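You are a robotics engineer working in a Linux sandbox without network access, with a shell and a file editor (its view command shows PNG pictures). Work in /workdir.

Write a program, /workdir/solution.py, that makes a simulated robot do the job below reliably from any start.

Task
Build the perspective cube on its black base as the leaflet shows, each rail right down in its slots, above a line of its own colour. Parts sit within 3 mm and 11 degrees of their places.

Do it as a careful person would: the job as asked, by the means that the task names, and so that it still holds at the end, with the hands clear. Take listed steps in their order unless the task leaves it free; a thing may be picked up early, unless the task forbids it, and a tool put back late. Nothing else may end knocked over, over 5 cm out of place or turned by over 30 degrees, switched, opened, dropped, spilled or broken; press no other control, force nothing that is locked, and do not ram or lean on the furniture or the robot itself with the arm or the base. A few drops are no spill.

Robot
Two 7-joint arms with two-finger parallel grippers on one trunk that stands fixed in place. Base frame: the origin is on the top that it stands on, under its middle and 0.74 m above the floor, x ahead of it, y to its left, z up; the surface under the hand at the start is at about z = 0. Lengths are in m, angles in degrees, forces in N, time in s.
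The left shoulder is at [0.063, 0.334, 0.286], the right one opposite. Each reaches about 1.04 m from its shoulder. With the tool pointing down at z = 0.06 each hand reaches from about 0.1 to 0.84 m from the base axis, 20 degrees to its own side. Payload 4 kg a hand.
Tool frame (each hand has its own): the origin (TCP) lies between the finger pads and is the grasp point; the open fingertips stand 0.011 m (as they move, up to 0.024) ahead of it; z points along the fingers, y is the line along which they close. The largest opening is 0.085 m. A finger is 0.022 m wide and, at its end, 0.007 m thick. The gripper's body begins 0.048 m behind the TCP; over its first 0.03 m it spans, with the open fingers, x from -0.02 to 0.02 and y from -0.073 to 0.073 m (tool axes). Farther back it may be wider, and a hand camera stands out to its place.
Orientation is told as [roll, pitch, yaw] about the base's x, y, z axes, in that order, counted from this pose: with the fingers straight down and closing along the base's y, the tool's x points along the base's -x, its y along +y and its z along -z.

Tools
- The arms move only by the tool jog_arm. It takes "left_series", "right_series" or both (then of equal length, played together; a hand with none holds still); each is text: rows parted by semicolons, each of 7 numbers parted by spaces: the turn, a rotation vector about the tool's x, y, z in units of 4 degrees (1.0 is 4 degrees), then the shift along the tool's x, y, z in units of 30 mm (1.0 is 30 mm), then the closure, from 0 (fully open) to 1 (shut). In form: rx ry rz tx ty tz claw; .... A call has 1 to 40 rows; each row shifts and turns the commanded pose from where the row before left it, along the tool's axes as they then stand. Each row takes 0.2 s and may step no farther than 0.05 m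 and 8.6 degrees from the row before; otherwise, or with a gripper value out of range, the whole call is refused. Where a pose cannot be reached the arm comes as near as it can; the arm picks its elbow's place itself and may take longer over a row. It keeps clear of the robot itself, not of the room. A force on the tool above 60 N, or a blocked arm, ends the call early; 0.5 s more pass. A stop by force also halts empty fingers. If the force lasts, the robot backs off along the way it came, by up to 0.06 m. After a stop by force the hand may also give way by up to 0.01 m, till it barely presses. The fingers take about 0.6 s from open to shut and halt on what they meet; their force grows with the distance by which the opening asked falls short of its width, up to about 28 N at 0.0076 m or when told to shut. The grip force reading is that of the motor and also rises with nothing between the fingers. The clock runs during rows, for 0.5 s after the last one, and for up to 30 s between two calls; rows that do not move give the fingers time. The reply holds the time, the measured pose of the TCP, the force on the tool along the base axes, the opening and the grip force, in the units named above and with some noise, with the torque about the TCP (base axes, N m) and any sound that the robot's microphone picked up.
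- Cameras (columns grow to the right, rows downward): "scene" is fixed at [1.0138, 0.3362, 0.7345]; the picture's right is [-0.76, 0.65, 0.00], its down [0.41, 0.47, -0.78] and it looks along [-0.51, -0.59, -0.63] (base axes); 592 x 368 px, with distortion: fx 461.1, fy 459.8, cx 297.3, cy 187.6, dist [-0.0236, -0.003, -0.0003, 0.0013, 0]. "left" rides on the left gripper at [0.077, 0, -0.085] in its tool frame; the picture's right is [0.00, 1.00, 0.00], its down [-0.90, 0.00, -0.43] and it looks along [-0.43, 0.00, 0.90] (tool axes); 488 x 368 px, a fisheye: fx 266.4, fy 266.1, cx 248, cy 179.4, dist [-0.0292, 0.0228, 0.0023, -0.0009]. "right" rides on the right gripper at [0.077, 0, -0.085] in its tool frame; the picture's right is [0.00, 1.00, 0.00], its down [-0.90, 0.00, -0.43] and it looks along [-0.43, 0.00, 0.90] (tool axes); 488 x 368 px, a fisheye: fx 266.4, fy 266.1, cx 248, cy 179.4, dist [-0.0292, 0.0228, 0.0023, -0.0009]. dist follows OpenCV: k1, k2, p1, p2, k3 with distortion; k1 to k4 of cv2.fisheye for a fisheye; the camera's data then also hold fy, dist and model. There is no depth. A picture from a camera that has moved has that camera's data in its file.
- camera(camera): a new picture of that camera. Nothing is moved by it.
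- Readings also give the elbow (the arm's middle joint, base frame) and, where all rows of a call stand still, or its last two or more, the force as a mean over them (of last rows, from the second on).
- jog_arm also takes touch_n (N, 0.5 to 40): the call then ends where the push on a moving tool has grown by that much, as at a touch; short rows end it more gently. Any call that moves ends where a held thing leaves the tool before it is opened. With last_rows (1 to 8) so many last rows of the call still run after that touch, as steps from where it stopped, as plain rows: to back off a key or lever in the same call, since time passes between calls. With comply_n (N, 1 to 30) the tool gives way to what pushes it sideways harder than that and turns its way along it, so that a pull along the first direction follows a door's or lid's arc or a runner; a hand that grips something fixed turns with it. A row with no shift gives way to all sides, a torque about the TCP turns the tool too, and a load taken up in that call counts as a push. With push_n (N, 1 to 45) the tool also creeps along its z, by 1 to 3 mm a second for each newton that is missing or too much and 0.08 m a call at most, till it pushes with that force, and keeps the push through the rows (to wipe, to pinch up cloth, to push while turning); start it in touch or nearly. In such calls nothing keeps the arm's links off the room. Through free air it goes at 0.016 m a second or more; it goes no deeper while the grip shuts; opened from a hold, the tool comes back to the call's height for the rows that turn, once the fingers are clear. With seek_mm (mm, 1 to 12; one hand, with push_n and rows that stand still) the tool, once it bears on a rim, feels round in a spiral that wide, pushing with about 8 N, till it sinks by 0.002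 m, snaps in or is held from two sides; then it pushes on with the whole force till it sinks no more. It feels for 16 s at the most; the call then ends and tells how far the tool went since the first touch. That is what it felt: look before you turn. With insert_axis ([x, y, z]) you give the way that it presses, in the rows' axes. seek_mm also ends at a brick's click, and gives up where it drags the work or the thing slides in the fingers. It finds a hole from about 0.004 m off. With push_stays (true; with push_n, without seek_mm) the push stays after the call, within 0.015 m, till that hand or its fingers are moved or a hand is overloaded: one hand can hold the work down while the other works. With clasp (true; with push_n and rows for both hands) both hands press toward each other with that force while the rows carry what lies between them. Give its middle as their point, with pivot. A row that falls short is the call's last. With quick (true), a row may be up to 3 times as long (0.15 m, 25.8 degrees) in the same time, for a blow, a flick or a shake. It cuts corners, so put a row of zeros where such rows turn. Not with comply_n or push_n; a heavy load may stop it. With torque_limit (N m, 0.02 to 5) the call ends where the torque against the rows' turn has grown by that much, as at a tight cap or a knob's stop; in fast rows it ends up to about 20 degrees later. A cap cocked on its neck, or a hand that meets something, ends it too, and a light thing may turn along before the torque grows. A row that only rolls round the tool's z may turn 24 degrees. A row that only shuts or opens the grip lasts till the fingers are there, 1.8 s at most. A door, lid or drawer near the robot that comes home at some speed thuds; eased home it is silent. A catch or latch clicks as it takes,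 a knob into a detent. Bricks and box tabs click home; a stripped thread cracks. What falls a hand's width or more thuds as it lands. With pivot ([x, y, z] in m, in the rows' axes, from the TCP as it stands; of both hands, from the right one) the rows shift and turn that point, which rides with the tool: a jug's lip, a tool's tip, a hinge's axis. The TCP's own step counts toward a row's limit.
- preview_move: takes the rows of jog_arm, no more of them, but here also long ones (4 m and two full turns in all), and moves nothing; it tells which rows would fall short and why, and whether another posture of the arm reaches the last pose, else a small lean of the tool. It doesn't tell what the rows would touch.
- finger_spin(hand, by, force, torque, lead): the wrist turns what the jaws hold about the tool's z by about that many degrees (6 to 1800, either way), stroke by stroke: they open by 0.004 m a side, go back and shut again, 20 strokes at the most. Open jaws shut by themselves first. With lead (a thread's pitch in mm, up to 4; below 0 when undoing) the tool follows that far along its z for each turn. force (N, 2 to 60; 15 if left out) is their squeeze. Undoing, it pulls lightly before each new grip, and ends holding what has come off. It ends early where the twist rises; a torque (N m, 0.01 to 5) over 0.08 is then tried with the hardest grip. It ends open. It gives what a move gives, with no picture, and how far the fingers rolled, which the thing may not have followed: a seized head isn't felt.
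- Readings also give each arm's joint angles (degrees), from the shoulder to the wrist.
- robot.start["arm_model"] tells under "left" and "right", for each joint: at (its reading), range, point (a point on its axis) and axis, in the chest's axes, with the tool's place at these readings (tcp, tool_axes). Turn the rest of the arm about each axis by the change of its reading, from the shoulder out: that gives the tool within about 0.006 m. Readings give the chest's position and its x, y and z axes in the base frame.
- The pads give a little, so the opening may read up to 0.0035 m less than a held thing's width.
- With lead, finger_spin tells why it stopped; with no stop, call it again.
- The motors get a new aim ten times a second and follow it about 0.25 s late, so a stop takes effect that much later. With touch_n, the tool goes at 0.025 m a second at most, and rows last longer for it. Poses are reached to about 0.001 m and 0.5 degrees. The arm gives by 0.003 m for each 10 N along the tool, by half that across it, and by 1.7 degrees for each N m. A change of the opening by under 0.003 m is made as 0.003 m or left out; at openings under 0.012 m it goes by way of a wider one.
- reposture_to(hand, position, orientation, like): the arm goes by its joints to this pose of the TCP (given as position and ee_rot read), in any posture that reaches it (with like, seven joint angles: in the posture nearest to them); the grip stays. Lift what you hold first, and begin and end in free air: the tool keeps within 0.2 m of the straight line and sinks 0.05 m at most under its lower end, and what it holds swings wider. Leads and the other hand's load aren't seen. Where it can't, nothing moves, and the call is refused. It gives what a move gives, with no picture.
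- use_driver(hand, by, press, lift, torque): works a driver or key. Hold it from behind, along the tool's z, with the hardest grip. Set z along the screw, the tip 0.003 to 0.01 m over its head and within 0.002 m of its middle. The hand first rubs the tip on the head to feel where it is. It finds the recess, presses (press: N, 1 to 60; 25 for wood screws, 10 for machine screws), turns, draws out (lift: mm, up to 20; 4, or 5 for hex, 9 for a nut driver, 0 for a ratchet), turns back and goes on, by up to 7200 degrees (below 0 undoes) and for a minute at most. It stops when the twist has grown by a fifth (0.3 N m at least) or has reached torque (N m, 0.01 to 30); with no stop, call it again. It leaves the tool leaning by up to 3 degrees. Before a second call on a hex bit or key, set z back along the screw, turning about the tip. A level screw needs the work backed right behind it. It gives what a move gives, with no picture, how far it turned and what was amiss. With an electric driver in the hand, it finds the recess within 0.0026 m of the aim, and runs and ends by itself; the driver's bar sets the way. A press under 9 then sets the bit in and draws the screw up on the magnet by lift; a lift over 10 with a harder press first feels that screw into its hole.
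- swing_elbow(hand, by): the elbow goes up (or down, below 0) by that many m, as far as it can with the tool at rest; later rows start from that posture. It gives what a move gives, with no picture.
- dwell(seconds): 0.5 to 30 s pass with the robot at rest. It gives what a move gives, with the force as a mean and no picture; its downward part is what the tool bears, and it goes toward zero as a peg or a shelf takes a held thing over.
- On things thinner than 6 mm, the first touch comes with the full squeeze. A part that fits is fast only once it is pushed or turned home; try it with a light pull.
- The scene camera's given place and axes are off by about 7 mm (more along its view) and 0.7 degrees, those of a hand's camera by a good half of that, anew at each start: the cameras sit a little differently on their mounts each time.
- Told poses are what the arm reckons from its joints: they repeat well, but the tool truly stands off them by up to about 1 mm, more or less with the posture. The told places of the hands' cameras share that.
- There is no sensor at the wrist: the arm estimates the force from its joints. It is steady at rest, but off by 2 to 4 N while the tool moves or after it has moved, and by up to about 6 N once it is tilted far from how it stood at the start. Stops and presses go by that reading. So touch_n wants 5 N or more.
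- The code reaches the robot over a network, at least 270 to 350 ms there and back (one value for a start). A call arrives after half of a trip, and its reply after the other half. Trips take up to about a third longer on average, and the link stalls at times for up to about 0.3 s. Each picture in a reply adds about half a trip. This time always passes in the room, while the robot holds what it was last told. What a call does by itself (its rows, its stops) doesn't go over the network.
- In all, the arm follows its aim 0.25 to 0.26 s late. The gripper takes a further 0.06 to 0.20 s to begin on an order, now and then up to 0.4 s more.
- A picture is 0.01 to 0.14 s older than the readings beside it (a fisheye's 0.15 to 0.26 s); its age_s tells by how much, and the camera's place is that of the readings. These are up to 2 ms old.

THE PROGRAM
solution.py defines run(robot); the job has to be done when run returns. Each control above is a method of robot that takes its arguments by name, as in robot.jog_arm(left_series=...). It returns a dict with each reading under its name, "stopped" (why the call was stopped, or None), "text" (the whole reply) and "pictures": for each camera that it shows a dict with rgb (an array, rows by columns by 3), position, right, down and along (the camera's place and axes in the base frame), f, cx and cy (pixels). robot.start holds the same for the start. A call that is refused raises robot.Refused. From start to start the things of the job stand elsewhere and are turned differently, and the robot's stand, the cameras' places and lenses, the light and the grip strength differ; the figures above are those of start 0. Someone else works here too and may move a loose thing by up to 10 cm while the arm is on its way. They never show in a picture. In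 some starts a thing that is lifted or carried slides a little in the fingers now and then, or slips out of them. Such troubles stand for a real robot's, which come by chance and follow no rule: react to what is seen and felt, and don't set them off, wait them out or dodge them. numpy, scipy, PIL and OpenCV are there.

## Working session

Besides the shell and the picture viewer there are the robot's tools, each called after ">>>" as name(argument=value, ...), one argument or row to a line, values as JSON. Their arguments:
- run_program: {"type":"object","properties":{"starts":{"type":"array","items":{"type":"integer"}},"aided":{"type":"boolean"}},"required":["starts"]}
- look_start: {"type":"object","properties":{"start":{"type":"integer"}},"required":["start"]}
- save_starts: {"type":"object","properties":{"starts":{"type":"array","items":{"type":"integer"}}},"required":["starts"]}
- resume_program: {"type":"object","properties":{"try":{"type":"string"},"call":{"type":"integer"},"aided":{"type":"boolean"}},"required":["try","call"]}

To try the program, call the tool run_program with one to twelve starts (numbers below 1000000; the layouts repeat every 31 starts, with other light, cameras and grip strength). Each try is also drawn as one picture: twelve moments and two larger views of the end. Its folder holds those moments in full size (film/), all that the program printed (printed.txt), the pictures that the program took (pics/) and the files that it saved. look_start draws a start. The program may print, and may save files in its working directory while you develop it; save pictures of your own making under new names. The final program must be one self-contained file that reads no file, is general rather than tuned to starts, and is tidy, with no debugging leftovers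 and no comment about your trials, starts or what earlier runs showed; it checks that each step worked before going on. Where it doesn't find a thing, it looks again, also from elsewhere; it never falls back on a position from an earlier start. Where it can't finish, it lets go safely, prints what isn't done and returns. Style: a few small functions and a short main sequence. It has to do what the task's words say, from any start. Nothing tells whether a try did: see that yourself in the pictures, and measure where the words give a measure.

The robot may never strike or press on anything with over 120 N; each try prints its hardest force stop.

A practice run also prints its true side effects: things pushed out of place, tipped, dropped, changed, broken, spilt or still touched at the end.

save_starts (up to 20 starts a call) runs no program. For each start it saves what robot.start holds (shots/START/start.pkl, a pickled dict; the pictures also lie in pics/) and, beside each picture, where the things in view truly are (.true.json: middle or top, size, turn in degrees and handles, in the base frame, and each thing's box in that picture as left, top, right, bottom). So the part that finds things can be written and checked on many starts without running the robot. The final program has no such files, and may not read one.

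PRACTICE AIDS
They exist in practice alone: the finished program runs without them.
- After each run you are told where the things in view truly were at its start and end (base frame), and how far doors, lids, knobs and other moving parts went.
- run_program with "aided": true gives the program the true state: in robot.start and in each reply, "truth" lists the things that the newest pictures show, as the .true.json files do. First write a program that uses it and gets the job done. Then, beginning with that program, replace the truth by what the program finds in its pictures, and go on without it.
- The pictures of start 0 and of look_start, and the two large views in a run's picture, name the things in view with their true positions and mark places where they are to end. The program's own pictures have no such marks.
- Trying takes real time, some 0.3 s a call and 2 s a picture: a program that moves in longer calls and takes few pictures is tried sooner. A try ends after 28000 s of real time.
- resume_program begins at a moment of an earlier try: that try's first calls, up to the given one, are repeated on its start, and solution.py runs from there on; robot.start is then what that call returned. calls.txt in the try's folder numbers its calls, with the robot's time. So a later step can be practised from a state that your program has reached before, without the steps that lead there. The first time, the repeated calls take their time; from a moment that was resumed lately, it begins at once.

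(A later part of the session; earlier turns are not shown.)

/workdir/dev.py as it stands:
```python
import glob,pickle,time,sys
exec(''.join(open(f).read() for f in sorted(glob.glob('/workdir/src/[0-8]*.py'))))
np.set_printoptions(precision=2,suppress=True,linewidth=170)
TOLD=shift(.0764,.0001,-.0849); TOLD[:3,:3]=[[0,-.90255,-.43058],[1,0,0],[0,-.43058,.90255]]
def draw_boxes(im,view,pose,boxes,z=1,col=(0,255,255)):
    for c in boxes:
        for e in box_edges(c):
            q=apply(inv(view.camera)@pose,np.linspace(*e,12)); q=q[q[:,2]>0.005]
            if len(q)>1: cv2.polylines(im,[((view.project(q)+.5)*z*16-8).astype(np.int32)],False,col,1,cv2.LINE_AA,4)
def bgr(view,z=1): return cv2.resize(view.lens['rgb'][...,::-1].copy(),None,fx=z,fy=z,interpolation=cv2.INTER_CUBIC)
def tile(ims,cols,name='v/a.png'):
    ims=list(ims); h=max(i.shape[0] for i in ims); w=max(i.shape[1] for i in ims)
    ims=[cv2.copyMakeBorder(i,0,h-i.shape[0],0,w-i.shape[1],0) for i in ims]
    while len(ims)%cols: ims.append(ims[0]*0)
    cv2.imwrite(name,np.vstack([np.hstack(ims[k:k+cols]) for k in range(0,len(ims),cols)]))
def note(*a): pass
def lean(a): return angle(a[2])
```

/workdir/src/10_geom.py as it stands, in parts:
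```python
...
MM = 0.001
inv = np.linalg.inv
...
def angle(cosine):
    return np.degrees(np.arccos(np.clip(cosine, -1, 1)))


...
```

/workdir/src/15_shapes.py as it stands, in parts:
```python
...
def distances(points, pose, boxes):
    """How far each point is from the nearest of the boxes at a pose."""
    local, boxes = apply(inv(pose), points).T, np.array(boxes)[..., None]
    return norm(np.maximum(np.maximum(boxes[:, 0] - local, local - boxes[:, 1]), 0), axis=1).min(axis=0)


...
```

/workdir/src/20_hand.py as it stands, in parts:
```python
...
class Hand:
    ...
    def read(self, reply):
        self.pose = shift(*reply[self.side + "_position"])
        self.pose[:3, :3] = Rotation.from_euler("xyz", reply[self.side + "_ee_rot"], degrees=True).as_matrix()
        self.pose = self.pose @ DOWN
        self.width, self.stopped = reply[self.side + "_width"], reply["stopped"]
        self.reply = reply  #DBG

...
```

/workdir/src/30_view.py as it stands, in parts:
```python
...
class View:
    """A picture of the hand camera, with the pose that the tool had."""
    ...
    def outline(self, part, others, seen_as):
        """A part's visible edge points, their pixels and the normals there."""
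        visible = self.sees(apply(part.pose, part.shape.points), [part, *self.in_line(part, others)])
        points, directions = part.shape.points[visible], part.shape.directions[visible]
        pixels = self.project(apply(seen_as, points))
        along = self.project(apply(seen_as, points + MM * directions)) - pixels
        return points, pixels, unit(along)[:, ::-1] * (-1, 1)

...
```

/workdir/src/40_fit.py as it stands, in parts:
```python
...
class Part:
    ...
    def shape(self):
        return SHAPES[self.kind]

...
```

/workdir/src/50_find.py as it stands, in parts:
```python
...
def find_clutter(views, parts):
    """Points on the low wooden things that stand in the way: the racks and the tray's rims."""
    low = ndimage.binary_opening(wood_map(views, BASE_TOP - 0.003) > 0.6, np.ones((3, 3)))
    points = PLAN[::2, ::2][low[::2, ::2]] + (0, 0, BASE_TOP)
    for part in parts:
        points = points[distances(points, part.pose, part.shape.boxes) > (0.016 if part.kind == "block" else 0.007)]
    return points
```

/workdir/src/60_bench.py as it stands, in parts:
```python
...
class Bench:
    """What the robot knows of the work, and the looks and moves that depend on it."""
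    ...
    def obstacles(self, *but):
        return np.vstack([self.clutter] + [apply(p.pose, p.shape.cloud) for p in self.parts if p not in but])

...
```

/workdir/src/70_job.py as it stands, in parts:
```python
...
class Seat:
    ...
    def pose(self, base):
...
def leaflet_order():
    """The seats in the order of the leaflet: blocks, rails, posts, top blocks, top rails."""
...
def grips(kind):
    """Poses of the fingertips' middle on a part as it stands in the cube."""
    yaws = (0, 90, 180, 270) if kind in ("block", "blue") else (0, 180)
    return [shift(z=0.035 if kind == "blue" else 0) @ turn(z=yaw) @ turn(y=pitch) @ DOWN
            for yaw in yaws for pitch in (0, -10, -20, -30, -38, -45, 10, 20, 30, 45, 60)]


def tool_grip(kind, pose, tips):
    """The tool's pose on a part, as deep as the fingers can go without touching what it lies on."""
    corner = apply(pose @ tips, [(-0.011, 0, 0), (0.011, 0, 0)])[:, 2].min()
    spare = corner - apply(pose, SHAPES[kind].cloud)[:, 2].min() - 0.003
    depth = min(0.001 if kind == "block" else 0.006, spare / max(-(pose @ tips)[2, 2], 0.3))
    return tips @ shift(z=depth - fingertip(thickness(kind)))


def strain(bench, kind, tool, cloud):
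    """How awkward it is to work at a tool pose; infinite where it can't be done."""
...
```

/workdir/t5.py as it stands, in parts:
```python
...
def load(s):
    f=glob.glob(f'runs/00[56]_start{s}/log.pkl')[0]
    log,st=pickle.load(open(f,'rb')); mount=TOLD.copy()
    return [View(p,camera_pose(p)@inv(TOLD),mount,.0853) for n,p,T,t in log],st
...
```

>>> run_program(
  starts=[3],
  aided=true,
)

```text
start 3: the program ran to its end; ended at 679 s after 279 calls; force stops 0; side effects: none; picture: runs/009_start3/film.png
truly, at the start (base frame, m): corner block middle [0.556, -0.685, 0.029], turned -53.0 degrees; corner block middle [0.435, -0.691, 0.029], turned 176.0 degrees; corner block middle [0.356, -0.708, 0.029], turned -67.0 degrees; corner block middle [0.211, -0.69, 0.02], turned -47.0 degrees; corner block middle [0.592, 0.069, 0.026], turned -163.0 degrees; corner block middle [0.455, 0.048, 0.029], turned -86.0 degrees; corner block middle [0.519, 0.035, 0.029], turned 29.0 degrees; corner block middle [0.228, 0.029, 0.026], turned -102.0 degrees; red rail middle [0.545, -0.552, 0.018], turned -89.0 degrees; red rail middle [0.49, -0.552, 0.018], turned -92.0 degrees; red rail middle [0.435, -0.552, 0.018], turned -88.0 degrees; red rail middle [0.38, -0.552, 0.018], turned -91.0 degrees; green rail middle [0.545, -0.082, 0.018], turned -89.0 degrees; green rail middle [0.49, -0.082, 0.018], turned -92.0 degrees; green rail middle [0.435, -0.082, 0.018], turned -88.0 degrees; green rail middle [0.38, -0.082, 0.018], turned -91.0 degrees
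truly, at the end (base frame, m): corner block middle [0.304, -0.402, 0.217], turned 0.0 degrees; corner block middle [0.475, -0.402, 0.047], turned 90.0 degrees; corner block middle [0.304, -0.231, 0.217], turned -90.0 degrees; corner block middle [0.304, -0.402, 0.047], turned 0.0 degrees; corner block middle [0.474, -0.23, 0.217], turned -180.0 degrees; corner block middle [0.474, -0.231, 0.047], turned -180.0 degrees; corner block middle [0.304, -0.231, 0.047], turned -90.0 degrees; corner block middle [0.475, -0.402, 0.217], turned 89.0 degrees; red rail middle [0.475, -0.316, 0.047], turned -90.0 degrees; red rail middle [0.305, -0.317, 0.047], turned -90.0 degrees; red rail middle [0.435, -0.552, 0.018], turned -88.0 degrees; red rail middle [0.475, -0.315, 0.217], turned 90.0 degrees; green rail middle [0.39, -0.402, 0.047], turned 0.0 degrees; green rail middle [0.39, -0.23, 0.217], turned -180.0 degrees; green rail middle [0.39, -0.231, 0.047], turned 0.0 degrees; green rail middle [0.39, -0.402, 0.217], turned 0.0 degrees
Traceback (most recent call last):
  File "solution.py", line 913, in run
    real_run(Spy(robot))
    ~~~~~~~~^^^^^^^^^^^^
  File "solution.py", line 856, in run
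    fill(bench, seat)
    ~~~~^^^^^^^^^^^^^
  File "solution.py", line 830, in fill
    part, grip = choose(bench, seat.kind, seat.pose(bench.base))
                 ~~~~~~^^^^^^^^^^^^^^^^^^^^^^^^^^^^^^^^^^^^^^^^^
  File "solution.py", line 733, in choose
    raise Setback("no %s part lies where it can be taken" % kind)
<run_path>.Setback: no red part lies where it can be taken
```

```bash
cd /workdir && grep -v "^look\|^jog" runs/009_start3/notes.txt | cut -c1-190 | sed -n '1p;22,200p'
```

```text
base base [ 389.5 -316.8   27. ] yaw 0.0 tilt 0.0 q0.77 mount [ 1.77 -2.29 -3.38]
===== bottom block 1
chose block [ 210.2 -689.9   20.6] yaw -46.8 tilt 0.0 q0.61 cost 2.2 pitch -0 yaw -180
pick block [ 212.1 -690.6   22.2] yaw -46.7 tilt 0.1 q0.65 was block [ 210.2 -689.9   20.6] yaw -46.8 tilt 0.0 q0.61 TRUTH err [ 1.1 -0.6  2.2] yaw 0.3 tilt 0
hold q0.77 (0.77) slid [-0.24 -0.22  0.93] [ 0.03  0.94 -0.02] TRUTH err [0.7 0.3 0.3] yaw -0.1 tilt 0
bearer base [ 389.7 -316.6   26.8] yaw 0.0 tilt 0.0 q0.83 moved [ 0.21  0.18 -0.2 ] 
short 1.0
placed block [ 305.6 -401.6   49.9] yaw 0.0 tilt 0.5 q0.76 off [0.85 0.03 3.06] [-0.24  0.4   0.03] TRUTH err [1.6 0.4 2.9] yaw 0.0 tilt 0
===== bottom block 2
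chose block [ 434.2 -690.4   28.6] yaw 176.5 tilt 0.0 q0.65 cost 1.0 pitch -0 yaw -180
pick block [ 434.6 -690.6   29.6] yaw 176.6 tilt 0.0 q0.73 was block [ 434.2 -690.4   28.6] yaw 176.5 tilt 0.0 q0.65 TRUTH err [-0.4  0.4  0.6] yaw 0.6 tilt 0
hold q0.72 (0.72) slid [ 0.5  -0.16 -0.34] [-0.25  1.25  0.21] TRUTH err [1.1 0.  0.6] yaw -0.1 tilt 1
bearer base [ 389.6 -316.9   26.9] yaw 0.0 tilt 0.0 q0.82 moved [-0.16 -0.26  0.06] 
short 1.5
placed block [ 475.5 -401.9   49.4] yaw 90.2 tilt 0.9 q0.74 off [ 0.96 -0.06  2.47] [ 0.   -0.95  0.23] TRUTH err [0.5 0.1 2.4] yaw 0.2 tilt 0
===== bottom block 3
chose block [454.4  48.6  28.1] yaw -85.5 tilt 0.0 q0.69 cost 0.8 pitch 0 yaw 90
pick block [455.4  48.5  29.5] yaw -85.9 tilt 0.1 q0.67 was block [454.4  48.6  28.1] yaw -85.5 tilt 0.0 q0.69 TRUTH err [0.4 0.5 0.5] yaw 0.1 tilt 0
hold q0.61 (0.61) slid [ 0.8  -0.36 -0.17] [-0.02  0.2  -0.07] TRUTH err [ 0.2 -0.4  0.8] yaw 0.5 tilt 0
bearer base [ 389.8 -316.8   27.1] yaw -0.0 tilt 0.0 q0.75 moved [0.25 0.03 0.25] 
short 0.5
placed block [ 475.  -232.3   49.1] yaw 179.6 tilt 0.2 q0.69 off [ 0.14 -0.4   2.03] [ 0.24 -0.01 -0.4 ] TRUTH err [ 0.  -1.3  2.1] yaw -0.4 tilt 0
===== bottom block 4
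chose block [519.   35.3  28.8] yaw 28.3 tilt 0.0 q0.71 cost 1.8 pitch -0 yaw 180
pick block [518.8  35.2  29.3] yaw 29.3 tilt 0.1 q0.70 was block [519.   35.3  28.8] yaw 28.3 tilt 0.0 q0.71 TRUTH err [-0.2  0.2  0.3] yaw 0.3 tilt 0
hold q0.73 (0.73) slid [ 1.13 -0.39  0.68] [ 0.04  1.12 -0.04] TRUTH err [0.3 0.7 0.3] yaw 0.4 tilt 0
bearer base [ 389.6 -316.1   27.1] yaw -0.0 tilt 0.0 q0.81 moved [-0.18  0.7  -0.01] 
short 0.8
placed block [ 305.4 -231.2   49.3] yaw -90.1 tilt 0.6 q0.78 off [ 0.77 -0.02  2.14] [-0.09  0.51 -0.1 ] TRUTH err [ 1.4 -0.2  2.3] yaw -0.1 tilt 0
===== bottom green rail 1
chose green [544.9 -81.6  18.1] yaw -89.0 tilt 0.0 q0.67 cost 1.8 pitch -0 yaw 180
pick green [545.2 -81.6  17.8] yaw -89.1 tilt 0.1 q0.75 was green [544.9 -81.6  18.1] yaw -89.0 tilt 0.0 q0.67 TRUTH err [ 0.2  0.4 -0.2] yaw -0.1 tilt 0
hold q0.67 (0.67) slid [-0.01 -0.37 -1.91] [-0.03  1.25 -0.12] TRUTH err [-0.3  0.8  1.4] yaw 0.1 tilt 1
bearer block [ 304.5 -402.1   46.9] yaw 1.0 tilt 0.5 q0.32 moved [-1.07 -0.56  0.06] TRUTH err [ 0.5 -0.1 -0.1] yaw 1.0 tilt 0
bearer block [ 474.6 -401.5   47. ] yaw 89.9 tilt 0.9 q0.57 moved [-0.97  0.42  0.06] TRUTH err [-0.4  0.5 -0. ] yaw -1.1 tilt 0
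short 0.8
placed green [ 393.9 -401.7   51.8] yaw 0.0 tilt 0.9 q0.76 off [ 4.23 -0.57  3.65] [-0.05 -0.94  0.05] TRUTH err [3.9 0.3 4.8] yaw 0.0 tilt 0
===== bottom green rail 3
chose green [434.6 -81.6  17.9] yaw 92.0 tilt 0.0 q0.74 cost 1.3 pitch -0 yaw 180
pick green [435.1 -81.5  17.8] yaw 92.0 tilt 0.1 q0.72 was green [434.6 -81.6  17.9] yaw 92.0 tilt 0.0 q0.74 TRUTH err [ 0.1  0.5 -0.2] yaw -0.0 tilt 0
hold q0.67 (0.67) slid [ 0.07 -0.35 -2.18] [-0.01  1.47 -0.13] TRUTH err [0.1 1.  1.5] yaw 0.5 tilt 0
bearer block [ 474.5 -230.6   47.1] yaw -179.9 tilt 0.2 q0.58 moved [-0.49  1.63  0.08] TRUTH err [-0.5  0.4  0.1] yaw 0.1 tilt 0
bearer block [ 304.4 -231.1   47.2] yaw -90.5 tilt 0.6 q0.18 moved [-1.01  0.01  0.05] TRUTH err [0.4 0.9 0.2] yaw -0.5 tilt 0
short 0.2
placed green [ 392.7 -230.8   51.1] yaw -179.6 tilt 1.0 q0.76 off [3.05 0.31 3.02] [ 0.06 -1.    0.43] TRUTH err [2.7 0.2 4.1] yaw 0.4 tilt 0
===== bottom red rail 2
chose red [ 544.4 -551.8   18.2] yaw 91.0 tilt 0.0 q0.61 cost 1.4 pitch -0 yaw 90
pick red [ 545.  -551.5   18.1] yaw 91.1 tilt 0.1 q0.66 was red [ 544.4 -551.8   18.2] yaw 91.0 tilt 0.0 q0.61 TRUTH err [-0.   0.5  0.1] yaw 0.1 tilt 0
hold q0.62 (0.58) slid [ 0.86 -0.51 -3.35] [ 0.   -0.99 -0.03] TRUTH err [0.4 0.  3.4] yaw 0.4 tilt 0
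bearer block [ 475.6 -401.6   47. ] yaw 90.4 tilt 0.9 q0.60 moved [ 1.04 -0.04  0.05] TRUTH err [0.6 0.4 0. ] yaw 0.4 tilt 0
bearer block [ 474.7 -230.9   47.1] yaw 179.8 tilt 0.2 q0.44 moved [ 0.16 -0.28 -0.02] TRUTH err [-0.3  0.1  0.1] yaw -0.2 tilt 0
short 2.2
placed red [ 475.2 -317.1   54.6] yaw 90.3 tilt 0.6 q0.77 off [ 0.5  -0.92  6.52] [ 0.64 -0.14  0.26] TRUTH err [ 0.2 -1.1  7.6] yaw 0.3 tilt 0
===== bottom red rail 4
chose red [ 489.2 -551.8   17.6] yaw -92.1 tilt 0.0 q0.75 cost 3.5 pitch -0 yaw -90
pick red [ 489.4 -552.5   17.4] yaw -92.1 tilt 0.1 q0.67 was red [ 489.2 -551.8   17.6] yaw -92.1 tilt 0.0 q0.75 TRUTH err [-0.6 -0.5 -0.6] yaw -0.1 tilt 0
hold q0.62 (0.58) slid [ 0.25 -0.22  5.55] [0.05 0.8  0.08] TRUTH err [-0.8  0.   1.7] yaw -0.1 tilt 1
bearer block [ 303.8 -231.8   47.3] yaw -89.9 tilt 0.6 q0.51 moved [-0.67 -0.65  0.07] TRUTH err [-0.2  0.2  0.3] yaw 0.1 tilt 0
bearer block [ 304.5 -402.    46.9] yaw 0.9 tilt 0.5 q0.47 moved [-0.01  0.17 -0.02] TRUTH err [-0.5  0.  -0.1] yaw 0.9 tilt 0
short 0.5
placed red [ 304.6 -316.9   53.5] yaw -89.8 tilt 0.4 q0.67 off [-0.09 -0.75  5.29] [ 0.4  -0.03  0.18] TRUTH err [-0.4  0.1  6.5] yaw 0.2 tilt 0
===== post 1
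chose blue [ 294.6 -506.7   92.3] yaw -1.8 tilt 0.0 q0.69 cost 0.3 pitch -0 yaw 180
pick blue [ 295.5 -506.4   92.6] yaw -0.7 tilt 0.2 q0.80 was blue [ 294.6 -506.7   92.3] yaw -1.8 tilt 0.0 q0.69 
hold q0.66 (0.66) slid [ 0.35 -0.08  0.99] [-0.23  0.99  0.01] 
bearer block [ 304.9 -401.7   47. ] yaw 0.2 tilt 0.5 q0.56 moved [0.38 0.27 0.05] TRUTH err [-0.1  0.3 -0. ] yaw 0.2 tilt 0
short -0.1
placed blue [ 304.9 -401.4  133.9] yaw 0.0 tilt 0.6 q0.81 off [ 0.18 -0.29  1.69] [0.04 0.58 0.02] 
===== post 2
chose blue [ 294.2 -586.8   91.8] yaw 90.8 tilt 0.0 q0.59 cost 0.8 pitch -0 yaw 180
pick blue [ 295.2 -586.6   92.5] yaw 90.5 tilt 0.1 q0.79 was blue [ 294.2 -586.8   91.8] yaw 90.8 tilt 0.0 q0.59 
hold q0.60 (0.60) slid [ 0.32 -0.28  0.87] [ 0.05  0.36 -0.  ] 
bearer block [ 475.1 -401.2   47.1] yaw 90.0 tilt 0.9 q0.60 moved [-0.55  0.35  0.05] TRUTH err [0.1 0.8 0.1] yaw -0.0 tilt 0
short 0.2
placed blue [ 476.2 -401.2  134.8] yaw 89.8 tilt 0.7 q0.79 off [ 1.52 -0.09  2.71] [-0.01  0.66 -0.18] 
===== post 3
chose blue [ 294.6 -126.8   92. ] yaw -177.6 tilt 0.0 q0.69 cost 0.6 pitch -0 yaw 180
pick blue [ 295.5 -126.7   92.5] yaw -179.1 tilt 0.2 q0.80 was blue [ 294.6 -126.8   92. ] yaw -177.6 tilt 0.0 q0.69 
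hold q0.64 (0.64) slid [-0.32 -0.26  0.55] [-0.01  0.59  0.  ] 
bearer block [ 475.2 -230.8   47.2] yaw 180.0 tilt 0.2 q0.61 moved [0.52 0.11 0.06] TRUTH err [0.2 0.2 0.2] yaw -0.0 tilt 0
short 0.3
placed blue [ 475.2 -230.5  135.1] yaw 179.8 tilt 0.7 q0.79 off [0.48 0.69 3.05] [-0.03  0.66 -0.21] 
===== post 4
chose blue [294.7 -46.9  91.4] yaw -89.2 tilt 0.0 q0.68 cost 0.6 pitch -0 yaw 180
pick blue [295.5 -46.6  92. ] yaw -89.9 tilt 0.1 q0.80 was blue [294.7 -46.9  91.4] yaw -89.2 tilt 0.0 q0.68 
hold q0.68 (0.68) slid [-0.09 -0.1   1.91] [-0.21  1.    0.  ] 
bearer block [ 304.8 -231.4   47.4] yaw -89.1 tilt 0.6 q0.61 moved [1.02 0.42 0.05] TRUTH err [0.8 0.6 0.4] yaw -0.1 tilt 0
short 0.1
placed blue [ 305.  -230.5  134.1] yaw -89.8 tilt 0.7 q0.83 off [0.28 0.64 1.94] [-0.01  0.68  0.21] 
===== top block 1
chose block [ 555.3 -684.6   27.9] yaw -52.8 tilt 0.0 q0.64 cost 1.4 pitch -0 yaw 180
pick block [ 556.1 -685.4   29.8] yaw -52.7 tilt 0.0 q0.70 was block [ 555.3 -684.6   27.9] yaw -52.8 tilt 0.0 q0.64 TRUTH err [ 0.1 -0.4  0.8] yaw 0.3 tilt 0
hold q0.76 (0.76) slid [-0.17 -0.22  0.14] [-0.16  0.86  0.01] TRUTH err [0.5 0.7 0.6] yaw -0.1 tilt 0
bearer blue [ 304.3 -401.2  132.2] yaw -0.4 tilt 0.2 q0.76 moved [-0.61  0.21  0.04] 
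short 0.1
placed block [ 304.7 -401.3  218.3] yaw 0.2 tilt 0.7 q0.75 off [-0.12 -0.18  1.06] [ 0.32 -0.7   0.24] TRUTH err [0.7 0.7 1.3] yaw 0.2 tilt 0
===== top block 2
chose block [227.2  29.8  25.8] yaw -102.1 tilt 17.8 q0.69 cost 3.2 pitch -0 yaw 180
pick block [227.1  29.4  26.4] yaw -101.7 tilt 17.1 q0.73 was block [227.2  29.8  25.8] yaw -102.1 tilt 17.8 q0.69 TRUTH err [-0.9  0.4  0.4] yaw 0.3 tilt 17
hold q0.74 (0.74) slid [-0.16 -0.23 -0.26] [0.04 0.74 0.07] TRUTH err [1.1 0.7 0.4] yaw 0.0 tilt 1
bearer blue [ 475.3 -401.2  132.1] yaw 89.6 tilt 0.1 q0.79 moved [-0.93  0.01  0.03] 
short 0.6
placed block [ 475.5 -400.6  218.5] yaw 89.9 tilt 0.8 q0.77 off [0.77 0.57 1.47] [ 0.18 -0.78 -0.14] TRUTH err [0.5 0.4 1.5] yaw -0.1 tilt 0
===== top block 3
chose block [591.4  69.3  25.7] yaw -163.2 tilt 16.7 q0.70 cost 3.7 pitch 10 yaw 180
pick block [592.9  69.1  27.7] yaw -163.9 tilt 16.5 q0.78 was block [591.4  69.3  25.7] yaw -163.2 tilt 16.7 q0.70 TRUTH err [0.9 0.1 1.7] yaw 0.1 tilt 17
hold q0.70 (0.70) slid [ 0.76 -0.26  1.14] [ 0.09  0.81 -0.22] TRUTH err [0.5 0.4 0.4] yaw 0.4 tilt 1
bearer blue [ 474.4 -230.4  132.1] yaw 179.4 tilt 0.2 q0.74 moved [-0.79  0.08  0.02] 
short 0.7
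placed block [ 474.7 -230.1  219. ] yaw 179.9 tilt 0.3 q0.70 off [-0.13  1.04  1.92] [-0.31 -0.08 -0.05] TRUTH err [0.7 0.9 2. ] yaw -0.1 tilt 0
===== top block 4
chose block [ 355.2 -707.9   28.8] yaw -67.2 tilt 0.0 q0.63 cost 7.0 pitch -0 yaw 180
pick block [ 356.  -707.7   30.3] yaw -66.9 tilt 0.1 q0.74 was block [ 355.2 -707.9   28.8] yaw -67.2 tilt 0.0 q0.63 TRUTH err [-0.   0.3  1.3] yaw 0.1 tilt 0
hold q0.72 (0.41) slid [ 0.21 -0.39  5.54] [-0.05  1.62 -0.02] TRUTH err [1.  0.7 0.6] yaw 0.1 tilt 1
bearer blue [ 304.4 -230.6  132.2] yaw -89.8 tilt 0.2 q0.72 moved [-0.65 -0.14  0.04] 
short 0.8
placed block [ 305.  -230.3  218.9] yaw -89.9 tilt 0.9 q0.77 off [0.21 0.79 1.68] [-0.24 -0.86  0.11] TRUTH err [1.  0.7 1.9] yaw 0.1 tilt 0
===== top green rail 1
chose green [379.5 -81.5  17.6] yaw -91.0 tilt 0.0 q0.79 cost 1.1 pitch -0 yaw -180
pick green [380.2 -81.2  17.6] yaw -91.1 tilt 0.1 q0.71 was green [379.5 -81.5  17.6] yaw -91.0 tilt 0.0 q0.79 TRUTH err [ 0.2  0.8 -0.4] yaw -0.1 tilt 0
hold q0.60 (0.60) slid [ 0.76 -0.38 -1.78] [-0.04  1.43 -0.09] TRUTH err [0.2 0.8 1.4] yaw -0.5 tilt 0
bearer block [ 304.3 -401.   217.2] yaw -0.3 tilt 0.7 q0.43 moved [-0.32  0.27  0.01] TRUTH err [0.3 1.  0.2] yaw -0.3 tilt 0
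bearer block [ 475.  -400.9  217.1] yaw 90.4 tilt 0.8 q0.52 moved [-0.56 -0.34  0.06] TRUTH err [-0.   0.1  0.1] yaw 0.4 tilt 0
short 0.2
placed green [ 392.9 -401.3  220.7] yaw -0.1 tilt 1.1 q0.74 off [ 3.09 -0.14  2.57] [-0.33 -1.06 -0.05] TRUTH err [2.9 0.7 3.7] yaw -0.1 tilt 0
===== top green rail 3
chose green [489.3 -81.6  16.5] yaw -92.0 tilt 0.0 q0.73 cost 0.8 pitch -0 yaw -180
pick green [489.8 -82.6  16.9] yaw -92.1 tilt 0.1 q0.69 was green [489.3 -81.6  16.5] yaw -92.0 tilt 0.0 q0.73 TRUTH err [-0.2 -0.6 -1.1] yaw -0.1 tilt 0
hold q0.67 (0.67) slid [ 0.3  -0.34 -2.89] [0.04 1.44 0.05] TRUTH err [0.4 1.  1.8] yaw 0.3 tilt 0
bearer block [ 473.9 -230.1  217.1] yaw 179.7 tilt 0.3 q0.58 moved [-0.8   0.01  0.08] TRUTH err [-0.1  0.9  0.1] yaw -0.3 tilt 0
bearer block [ 304.  -230.6  217.2] yaw -89.9 tilt 0.9 q0.22 moved [-0.99 -0.25  0.05] TRUTH err [0.  0.4 0.2] yaw 0.1 tilt 0
short 0.2
placed green [ 392.4 -229.6  220.9] yaw -180.0 tilt 1.1 q0.70 off [2.58 1.55 2.77] [ 0.12 -1.15  0.04] TRUTH err [2.4 0.4 3.9] yaw 0.0 tilt 0
===== top red rail 2
chose red [ 378.8 -551.5   17.3] yaw -90.9 tilt 0.0 q0.68 cost 5.8 pitch -0 yaw 90
pick red [ 379.6 -552.8   17. ] yaw -91.2 tilt 0.1 q0.64 was red [ 378.8 -551.5   17.3] yaw -90.9 tilt 0.0 q0.68 TRUTH err [-0.4 -0.8 -1. ] yaw -0.2 tilt 0
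hold q0.60 (0.60) slid [ 1.23 -0.39 -1.99] [ 0.01  1.28 -0.16] TRUTH err [-0.1 -0.4  1.1] yaw -0.2 tilt 0
bearer block [ 475.6 -400.9  217.2] yaw 90.2 tilt 0.8 q0.63 moved [0.64 0.02 0.06] TRUTH err [0.6 0.1 0.2] yaw 0.2 tilt 0
bearer block [ 474.3 -230.2  217.1] yaw 179.7 tilt 0.3 q0.39 moved [ 0.42 -0.11 -0.01] TRUTH err [-0.7 -0.2  0.1] yaw -0.3 tilt 0
short 0.4
placed red [ 475.5 -315.7  220.7] yaw 90.5 tilt 1.2 q0.65 off [0.74 0.47 2.66] [-1.21 -0.04  0.48] TRUTH err [ 0.5 -0.7  3.7] yaw 0.5 tilt 0
===== top red rail 4
Traceback (most recent call last):
  File "solution.py", line 913, in run
    real_run(Spy(robot))
    ~~~~~~~~^^^^^^^^^^^^
  File "solution.py", line 856, in run
    fill(bench, seat)
    ~~~~^^^^^^^^^^^^^
  File "solution.py", line 830, in fill
    part, grip = choose(bench, seat.kind, seat.pose(bench.base))
                 ~~~~~~^^^^^^^^^^^^^^^^^^^^^^^^^^^^^^^^^^^^^^^^^
  File "solution.py", line 733, in choose
    raise Setback("no %s part lies where it can be taken" % kind)
<run_path>.Setback: no red part lies where it can be taken
```

View /workdir/runs/009_start3/film.png

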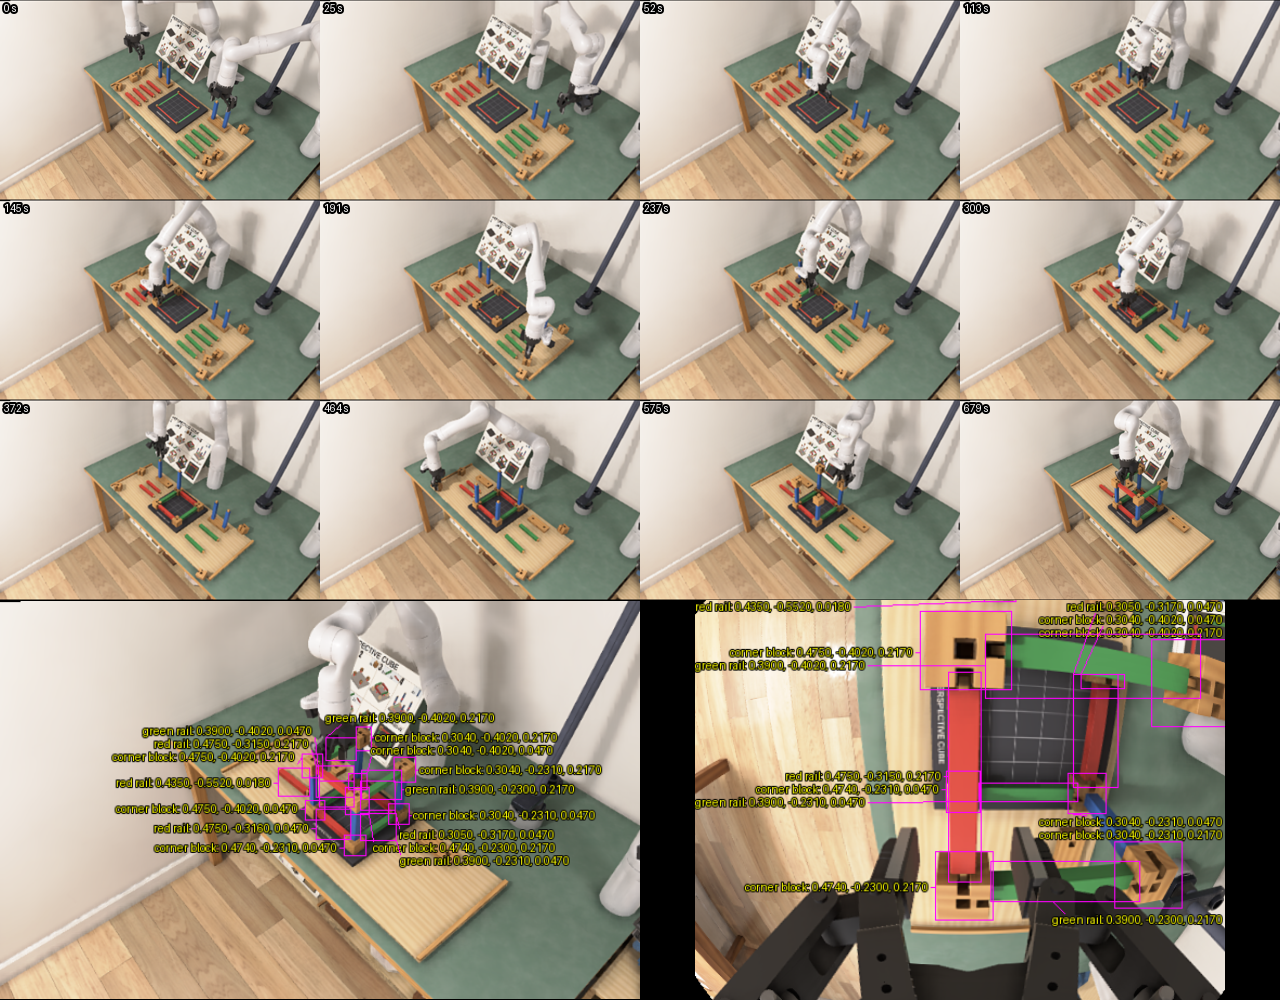

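```bash
cd /workdir && cat >> dev.py <<'E'
NAME={'block':'corner block','red':'red rail','green':'green rail'}
def show(p): return "%s %s yaw %.1f tilt %.1f q%.2f" % (p.kind, np.round(p.centre / MM, 1), np.degrees(np.arctan2(p.pose[1, 0], p.pose[0, 0])), angle(np.abs(p.pose[2, 2])), p.quality)
def against_truth(p): return ''
class Run:
    def __init__(s,d):
        s.d=glob.glob(f'/workdir/runs/{d}*')[0]; s.log=pickle.load(open(s.d+'/log.pkl','rb'))
        s.files=sorted(glob.glob(s.d+'/pics/*_right.png'),key=lambda f:int(f.split('/')[-1].split('_')[0]))[-len(s.log):]
        s.notes=open(s.d+'/notes.txt').read().split('\n'); s.mount=s.log[-1]['mount']
    def view(s,i):
        e=s.log[i]; return View(dict(e['lens'],rgb=cv2.imread(s.files[i])[...,::-1].copy()),e['tool'],s.mount.copy(),e['width'])
    def after(s,i):
        k=s.notes.index('look %d'%i); return s.notes[k+1] if k+1<len(s.notes) else ''
    def parts(s,i,*keys): return [Part(*p) for k in (keys or ('base','built','loose','leaflet')) for p in s.log[i][k]]
    def bench(s,i):
        class R: start=pickle.load(open('/workdir/shots/3/start.pkl','rb'))
        b=Bench(R); b.mount=s.mount; b.base=s.parts(i,'base')[0]; b.built=s.parts(i,'built'); b.loose=s.parts(i,'loose'); b.leaflet=s.parts(i,'leaflet'); b.hand.pose=s.log[i]['tool']; return b
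def draw_part(im,view,part,others=(),z=1,col=(255,255,0)):
    _,px,_=view.outline(part,others,inv(view.camera)@part.pose)
    for p in (px+.5)*z-.5: cv2.circle(im,(int(round(p[0]*16)),int(round(p[1]*16))),12,col,-1,cv2.LINE_AA,4)
E
cat > t11.py <<'E'
exec(open('dev.py').read())
r=Run('009'); print(len(r.log),len(r.files))
b=r.bench(len(r.log)-1); V=[r.view(i) for i in range(10)]
b.clutter=find_clutter(V,r.parts(15))
p=b.loose[0]; print(show(p))
d=distances(b.clutter,p.pose,p.shape.boxes); print(b.clutter[d<.02]*1e3)
seat=leaflet_order()[-1]; T=b.base.pose@seat.on_base
print([round(float(strain(b,'red',T@tool_grip('red',T,t),b.obstacles())),1) for t in grips('red')])
print([round(float(strain(b,'red',p.pose@tool_grip('red',p.pose,t),b.obstacles(p))),1) for t in grips('red')])
idx=[i for i in range(len(r.log)) if r.after(i).startswith('hold')]
ims=[]
for i in [idx[k] for k in (0,4,7,8,12,16)]:
    v=r.view(i); ims.append(bgr(v,1.3))
tile(ims,3)
E
python3 t11.py; grep "^jog" runs/009_start3/notes.txt | sed -n '19,46p' | cut -c1-170
```

```text
72 72
red [ 434.2 -551.8   17.9] yaw 92.1 tilt 0.0 q0.00
[[ 414. -588.   27.]
 [ 414. -582.   27.]
 [ 414. -576.   27.]
 [ 414. -570.   27.]
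 [ 414. -564.   27.]
 [ 414. -558.   27.]
 [ 414. -552.   27.]
 [ 414. -540.   27.]
 [ 414. -534.   27.]]
[0.0, 0.8, 1.7, 2.5, 3.2, 4.8, 1.2, 2.3, 3.5, 10.2, inf, 0.0, 0.8, 1.7, 2.5, 3.2, 4.8, 1.2, 2.3, 3.6, 10.7, inf]
[inf, inf, inf, inf, inf, inf, inf, inf, inf, inf, inf, inf, inf, inf, inf, inf, inf, inf, inf, inf, inf, inf]
jog 3 {} off [-0.68 -0.22 -0.46] [0.02 0.12 0.07] w 53.3 F [-0.3, 0.3, 0.6] J [-62  28   7 114  -5  38  26] None
jog 18 {'touch_n': 8} off [ 0.1   0.38 -0.46] [0.02 0.12 0.07] w 53.3 F [1.4, 0.0, 1.1] J [-64  35   5 117  -6  29  27] None
jog 3 {} off [ 0.13 -0.29  0.8 ] [0.  0.1 0. ] w 40.0 F [1.6, -0.4, 0.3] J [-64  35   5 117  -6  28  27] None
jog 6 {} off [ 0.36  0.06 -0.4 ] [ 0. -0. -0.] w 40.0 F [0.0, 0.2, -2.1] J [-63  31   6 115  -6  34  26] None
jog 23 {} off [-0.35 -0.61 -0.31] [ 0.   -0.09  0.21] w 40.0 F [1.6, 0.7, -0.9] J [-31  13 -15 140   7  27  10] None
jog 6 {} off [ 0.04 -0.01 -0.06] [0.06 0.25 0.08] w 40.0 F [-0.7, -0.6, 0.3] J [-27  19 -13 138  10  25   5] None
jog 8 {'touch_n': 12} off [ 0.68  0.09 -3.97] [-0.15  0.25 -0.01] w 40.0 F [0.3, 0.7, 0.1] J [-24  22 -10 139  12  20   3] stopped in row 8 (right hand): the force on the
jog 3 {} off [-0.5   0.4   0.01] [-0. -0. -0.] w 66.1 F [-0.5, 0.6, -0.1] J [-24  22 -10 139  12  20   3] None
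jog 6 {} off [ 0.3  0.  -0.3] [ 0.2 -0.2 -0. ] w 66.1 F [1.3, -0.6, -0.9] J [-30  11 -16 133   5  37  10] None
jog 20 {} off [-0.55  0.38 -1.18] [-0.1  -0.4   0.03] w 53.3 F [-0.3, 1.7, 1.4] J [-61  43 -28  86  23  56 112] None
jog 4 {} off [ 0.51 -0.03 -0.05] [-0.09  0.26  0.06] w 53.3 F [0.1, 1.7, -0.5] J [-61  44 -28  86  23  56 112] None
jog 18 {'touch_n': 8} off [ 0.28 -0.03  0.35] [ 0.31 -0.14  0.06] w 53.3 F [-0.9, -1.2, 0.1] J [-59  48 -26  89  26  49 110] None
jog 3 {} off [-0.09  0.1  -0.4 ] [-0.1  0.   0. ] w 40.0 F [-0.9, -0.8, 0.0] J [-59  48 -26  89  26  49 110] None
jog 6 {} off [-0.4   0.03  0.2 ] [ 0.1 -0.  -0. ] w 40.0 F [0.4, 0.3, -1.3] J [-60  45 -27  88  24  53 111] None
jog 18 {} off [-0.95 -0.29  0.3 ] [-0.18  0.21 -0.09] w 40.0 F [1.4, -1.0, 0.0] J [-14  28  -5 113   4  39   7] None
jog 6 {} off [ 0.43 -0.51 -0.6 ] [-0.13  0.37  0.22] w 40.0 F [0.7, -0.8, -0.1] J [-13  33  -4 108   4  40   6] None
jog 8 {'touch_n': 12} off [ 0.94  0.27 -4.51] [-0.04  0.06 -0.38] w 40.0 F [1.6, 0.4, 1.7] J [-13  35  -4 108   4  38   7] stopped in row 8 (right hand): the force on the
jog 3 {} off [-1.2   0.09  0.22] [ 0.3 -0.4  0. ] w 66.1 F [0.4, 0.3, 0.0] J [-13  35  -5 108   4  39   7] None
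jog 6 {} off [0.3  0.   0.09] [-0. -0. -0.] w 66.1 F [-1.3, -0.3, -2.1] J [-14  28  -5 104   3  49   8] None
jog 19 {} off [2.88 0.48 2.78] [-0.5  0.2  0.6] w 53.3 F [-0.9, -0.1, 0.4] J [ 41  43  -5  80   5  57 -43] None
jog 3 {} off [-0.32 -0.35 -0.4 ] [ 0.19  0.26 -0.27] w 53.3 F [-0.1, 0.2, 0.4] J [ 41  43  -5  81   4  56 -42] None
jog 18 {'touch_n': 8} off [-0.5   0.15  0.4 ] [-0.11 -0.14  0.23] w 53.3 F [-0.7, 0.1, 0.0] J [ 41  48  -5  83   4  49 -43] None
jog 3 {} off [ 0.2  -0.09 -0.4 ] [-0. -0.  0.] w 40.0 F [-0.1, 0.0, 0.0] J [ 41  48  -5  83   4  49 -43] None
jog 6 {} off [-0.28 -0.32  0.2 ] [-0.   0.1  0. ] w 40.0 F [-0.3, 0.8, -0.7] J [ 41  45  -5  82   4  53 -43] None
jog 21 {} off [ 0.34 -1.32  0.28] [-0.18 -0.12 -0.4 ] w 40.0 F [-1.0, -0.2, 0.3] J [ 30  32  20 106 -15  45 -92] None
jog 6 {} off [ 0.55 -0.07 -0.45] [0.12 0.49 0.2 ] w 40.0 F [-0.7, -0.2, 0.4] J [ 27  33  19 109 -16  41 -89] None
jog 8 {'touch_n': 12} off [ 0.34 -0.37 -3.55] [ 0.03 -0.11  0.3 ] w 40.0 F [0.0, -1.7, 6.4] J [ 25  35  18 109 -17  38 -87] None
jog 3 {} off [0. 0. 0.] [-0.   0.  -0.1] w 66.1 F [0.0, 0.0, 0.6] J [ 25  35  18 110 -17  38 -87] None
```

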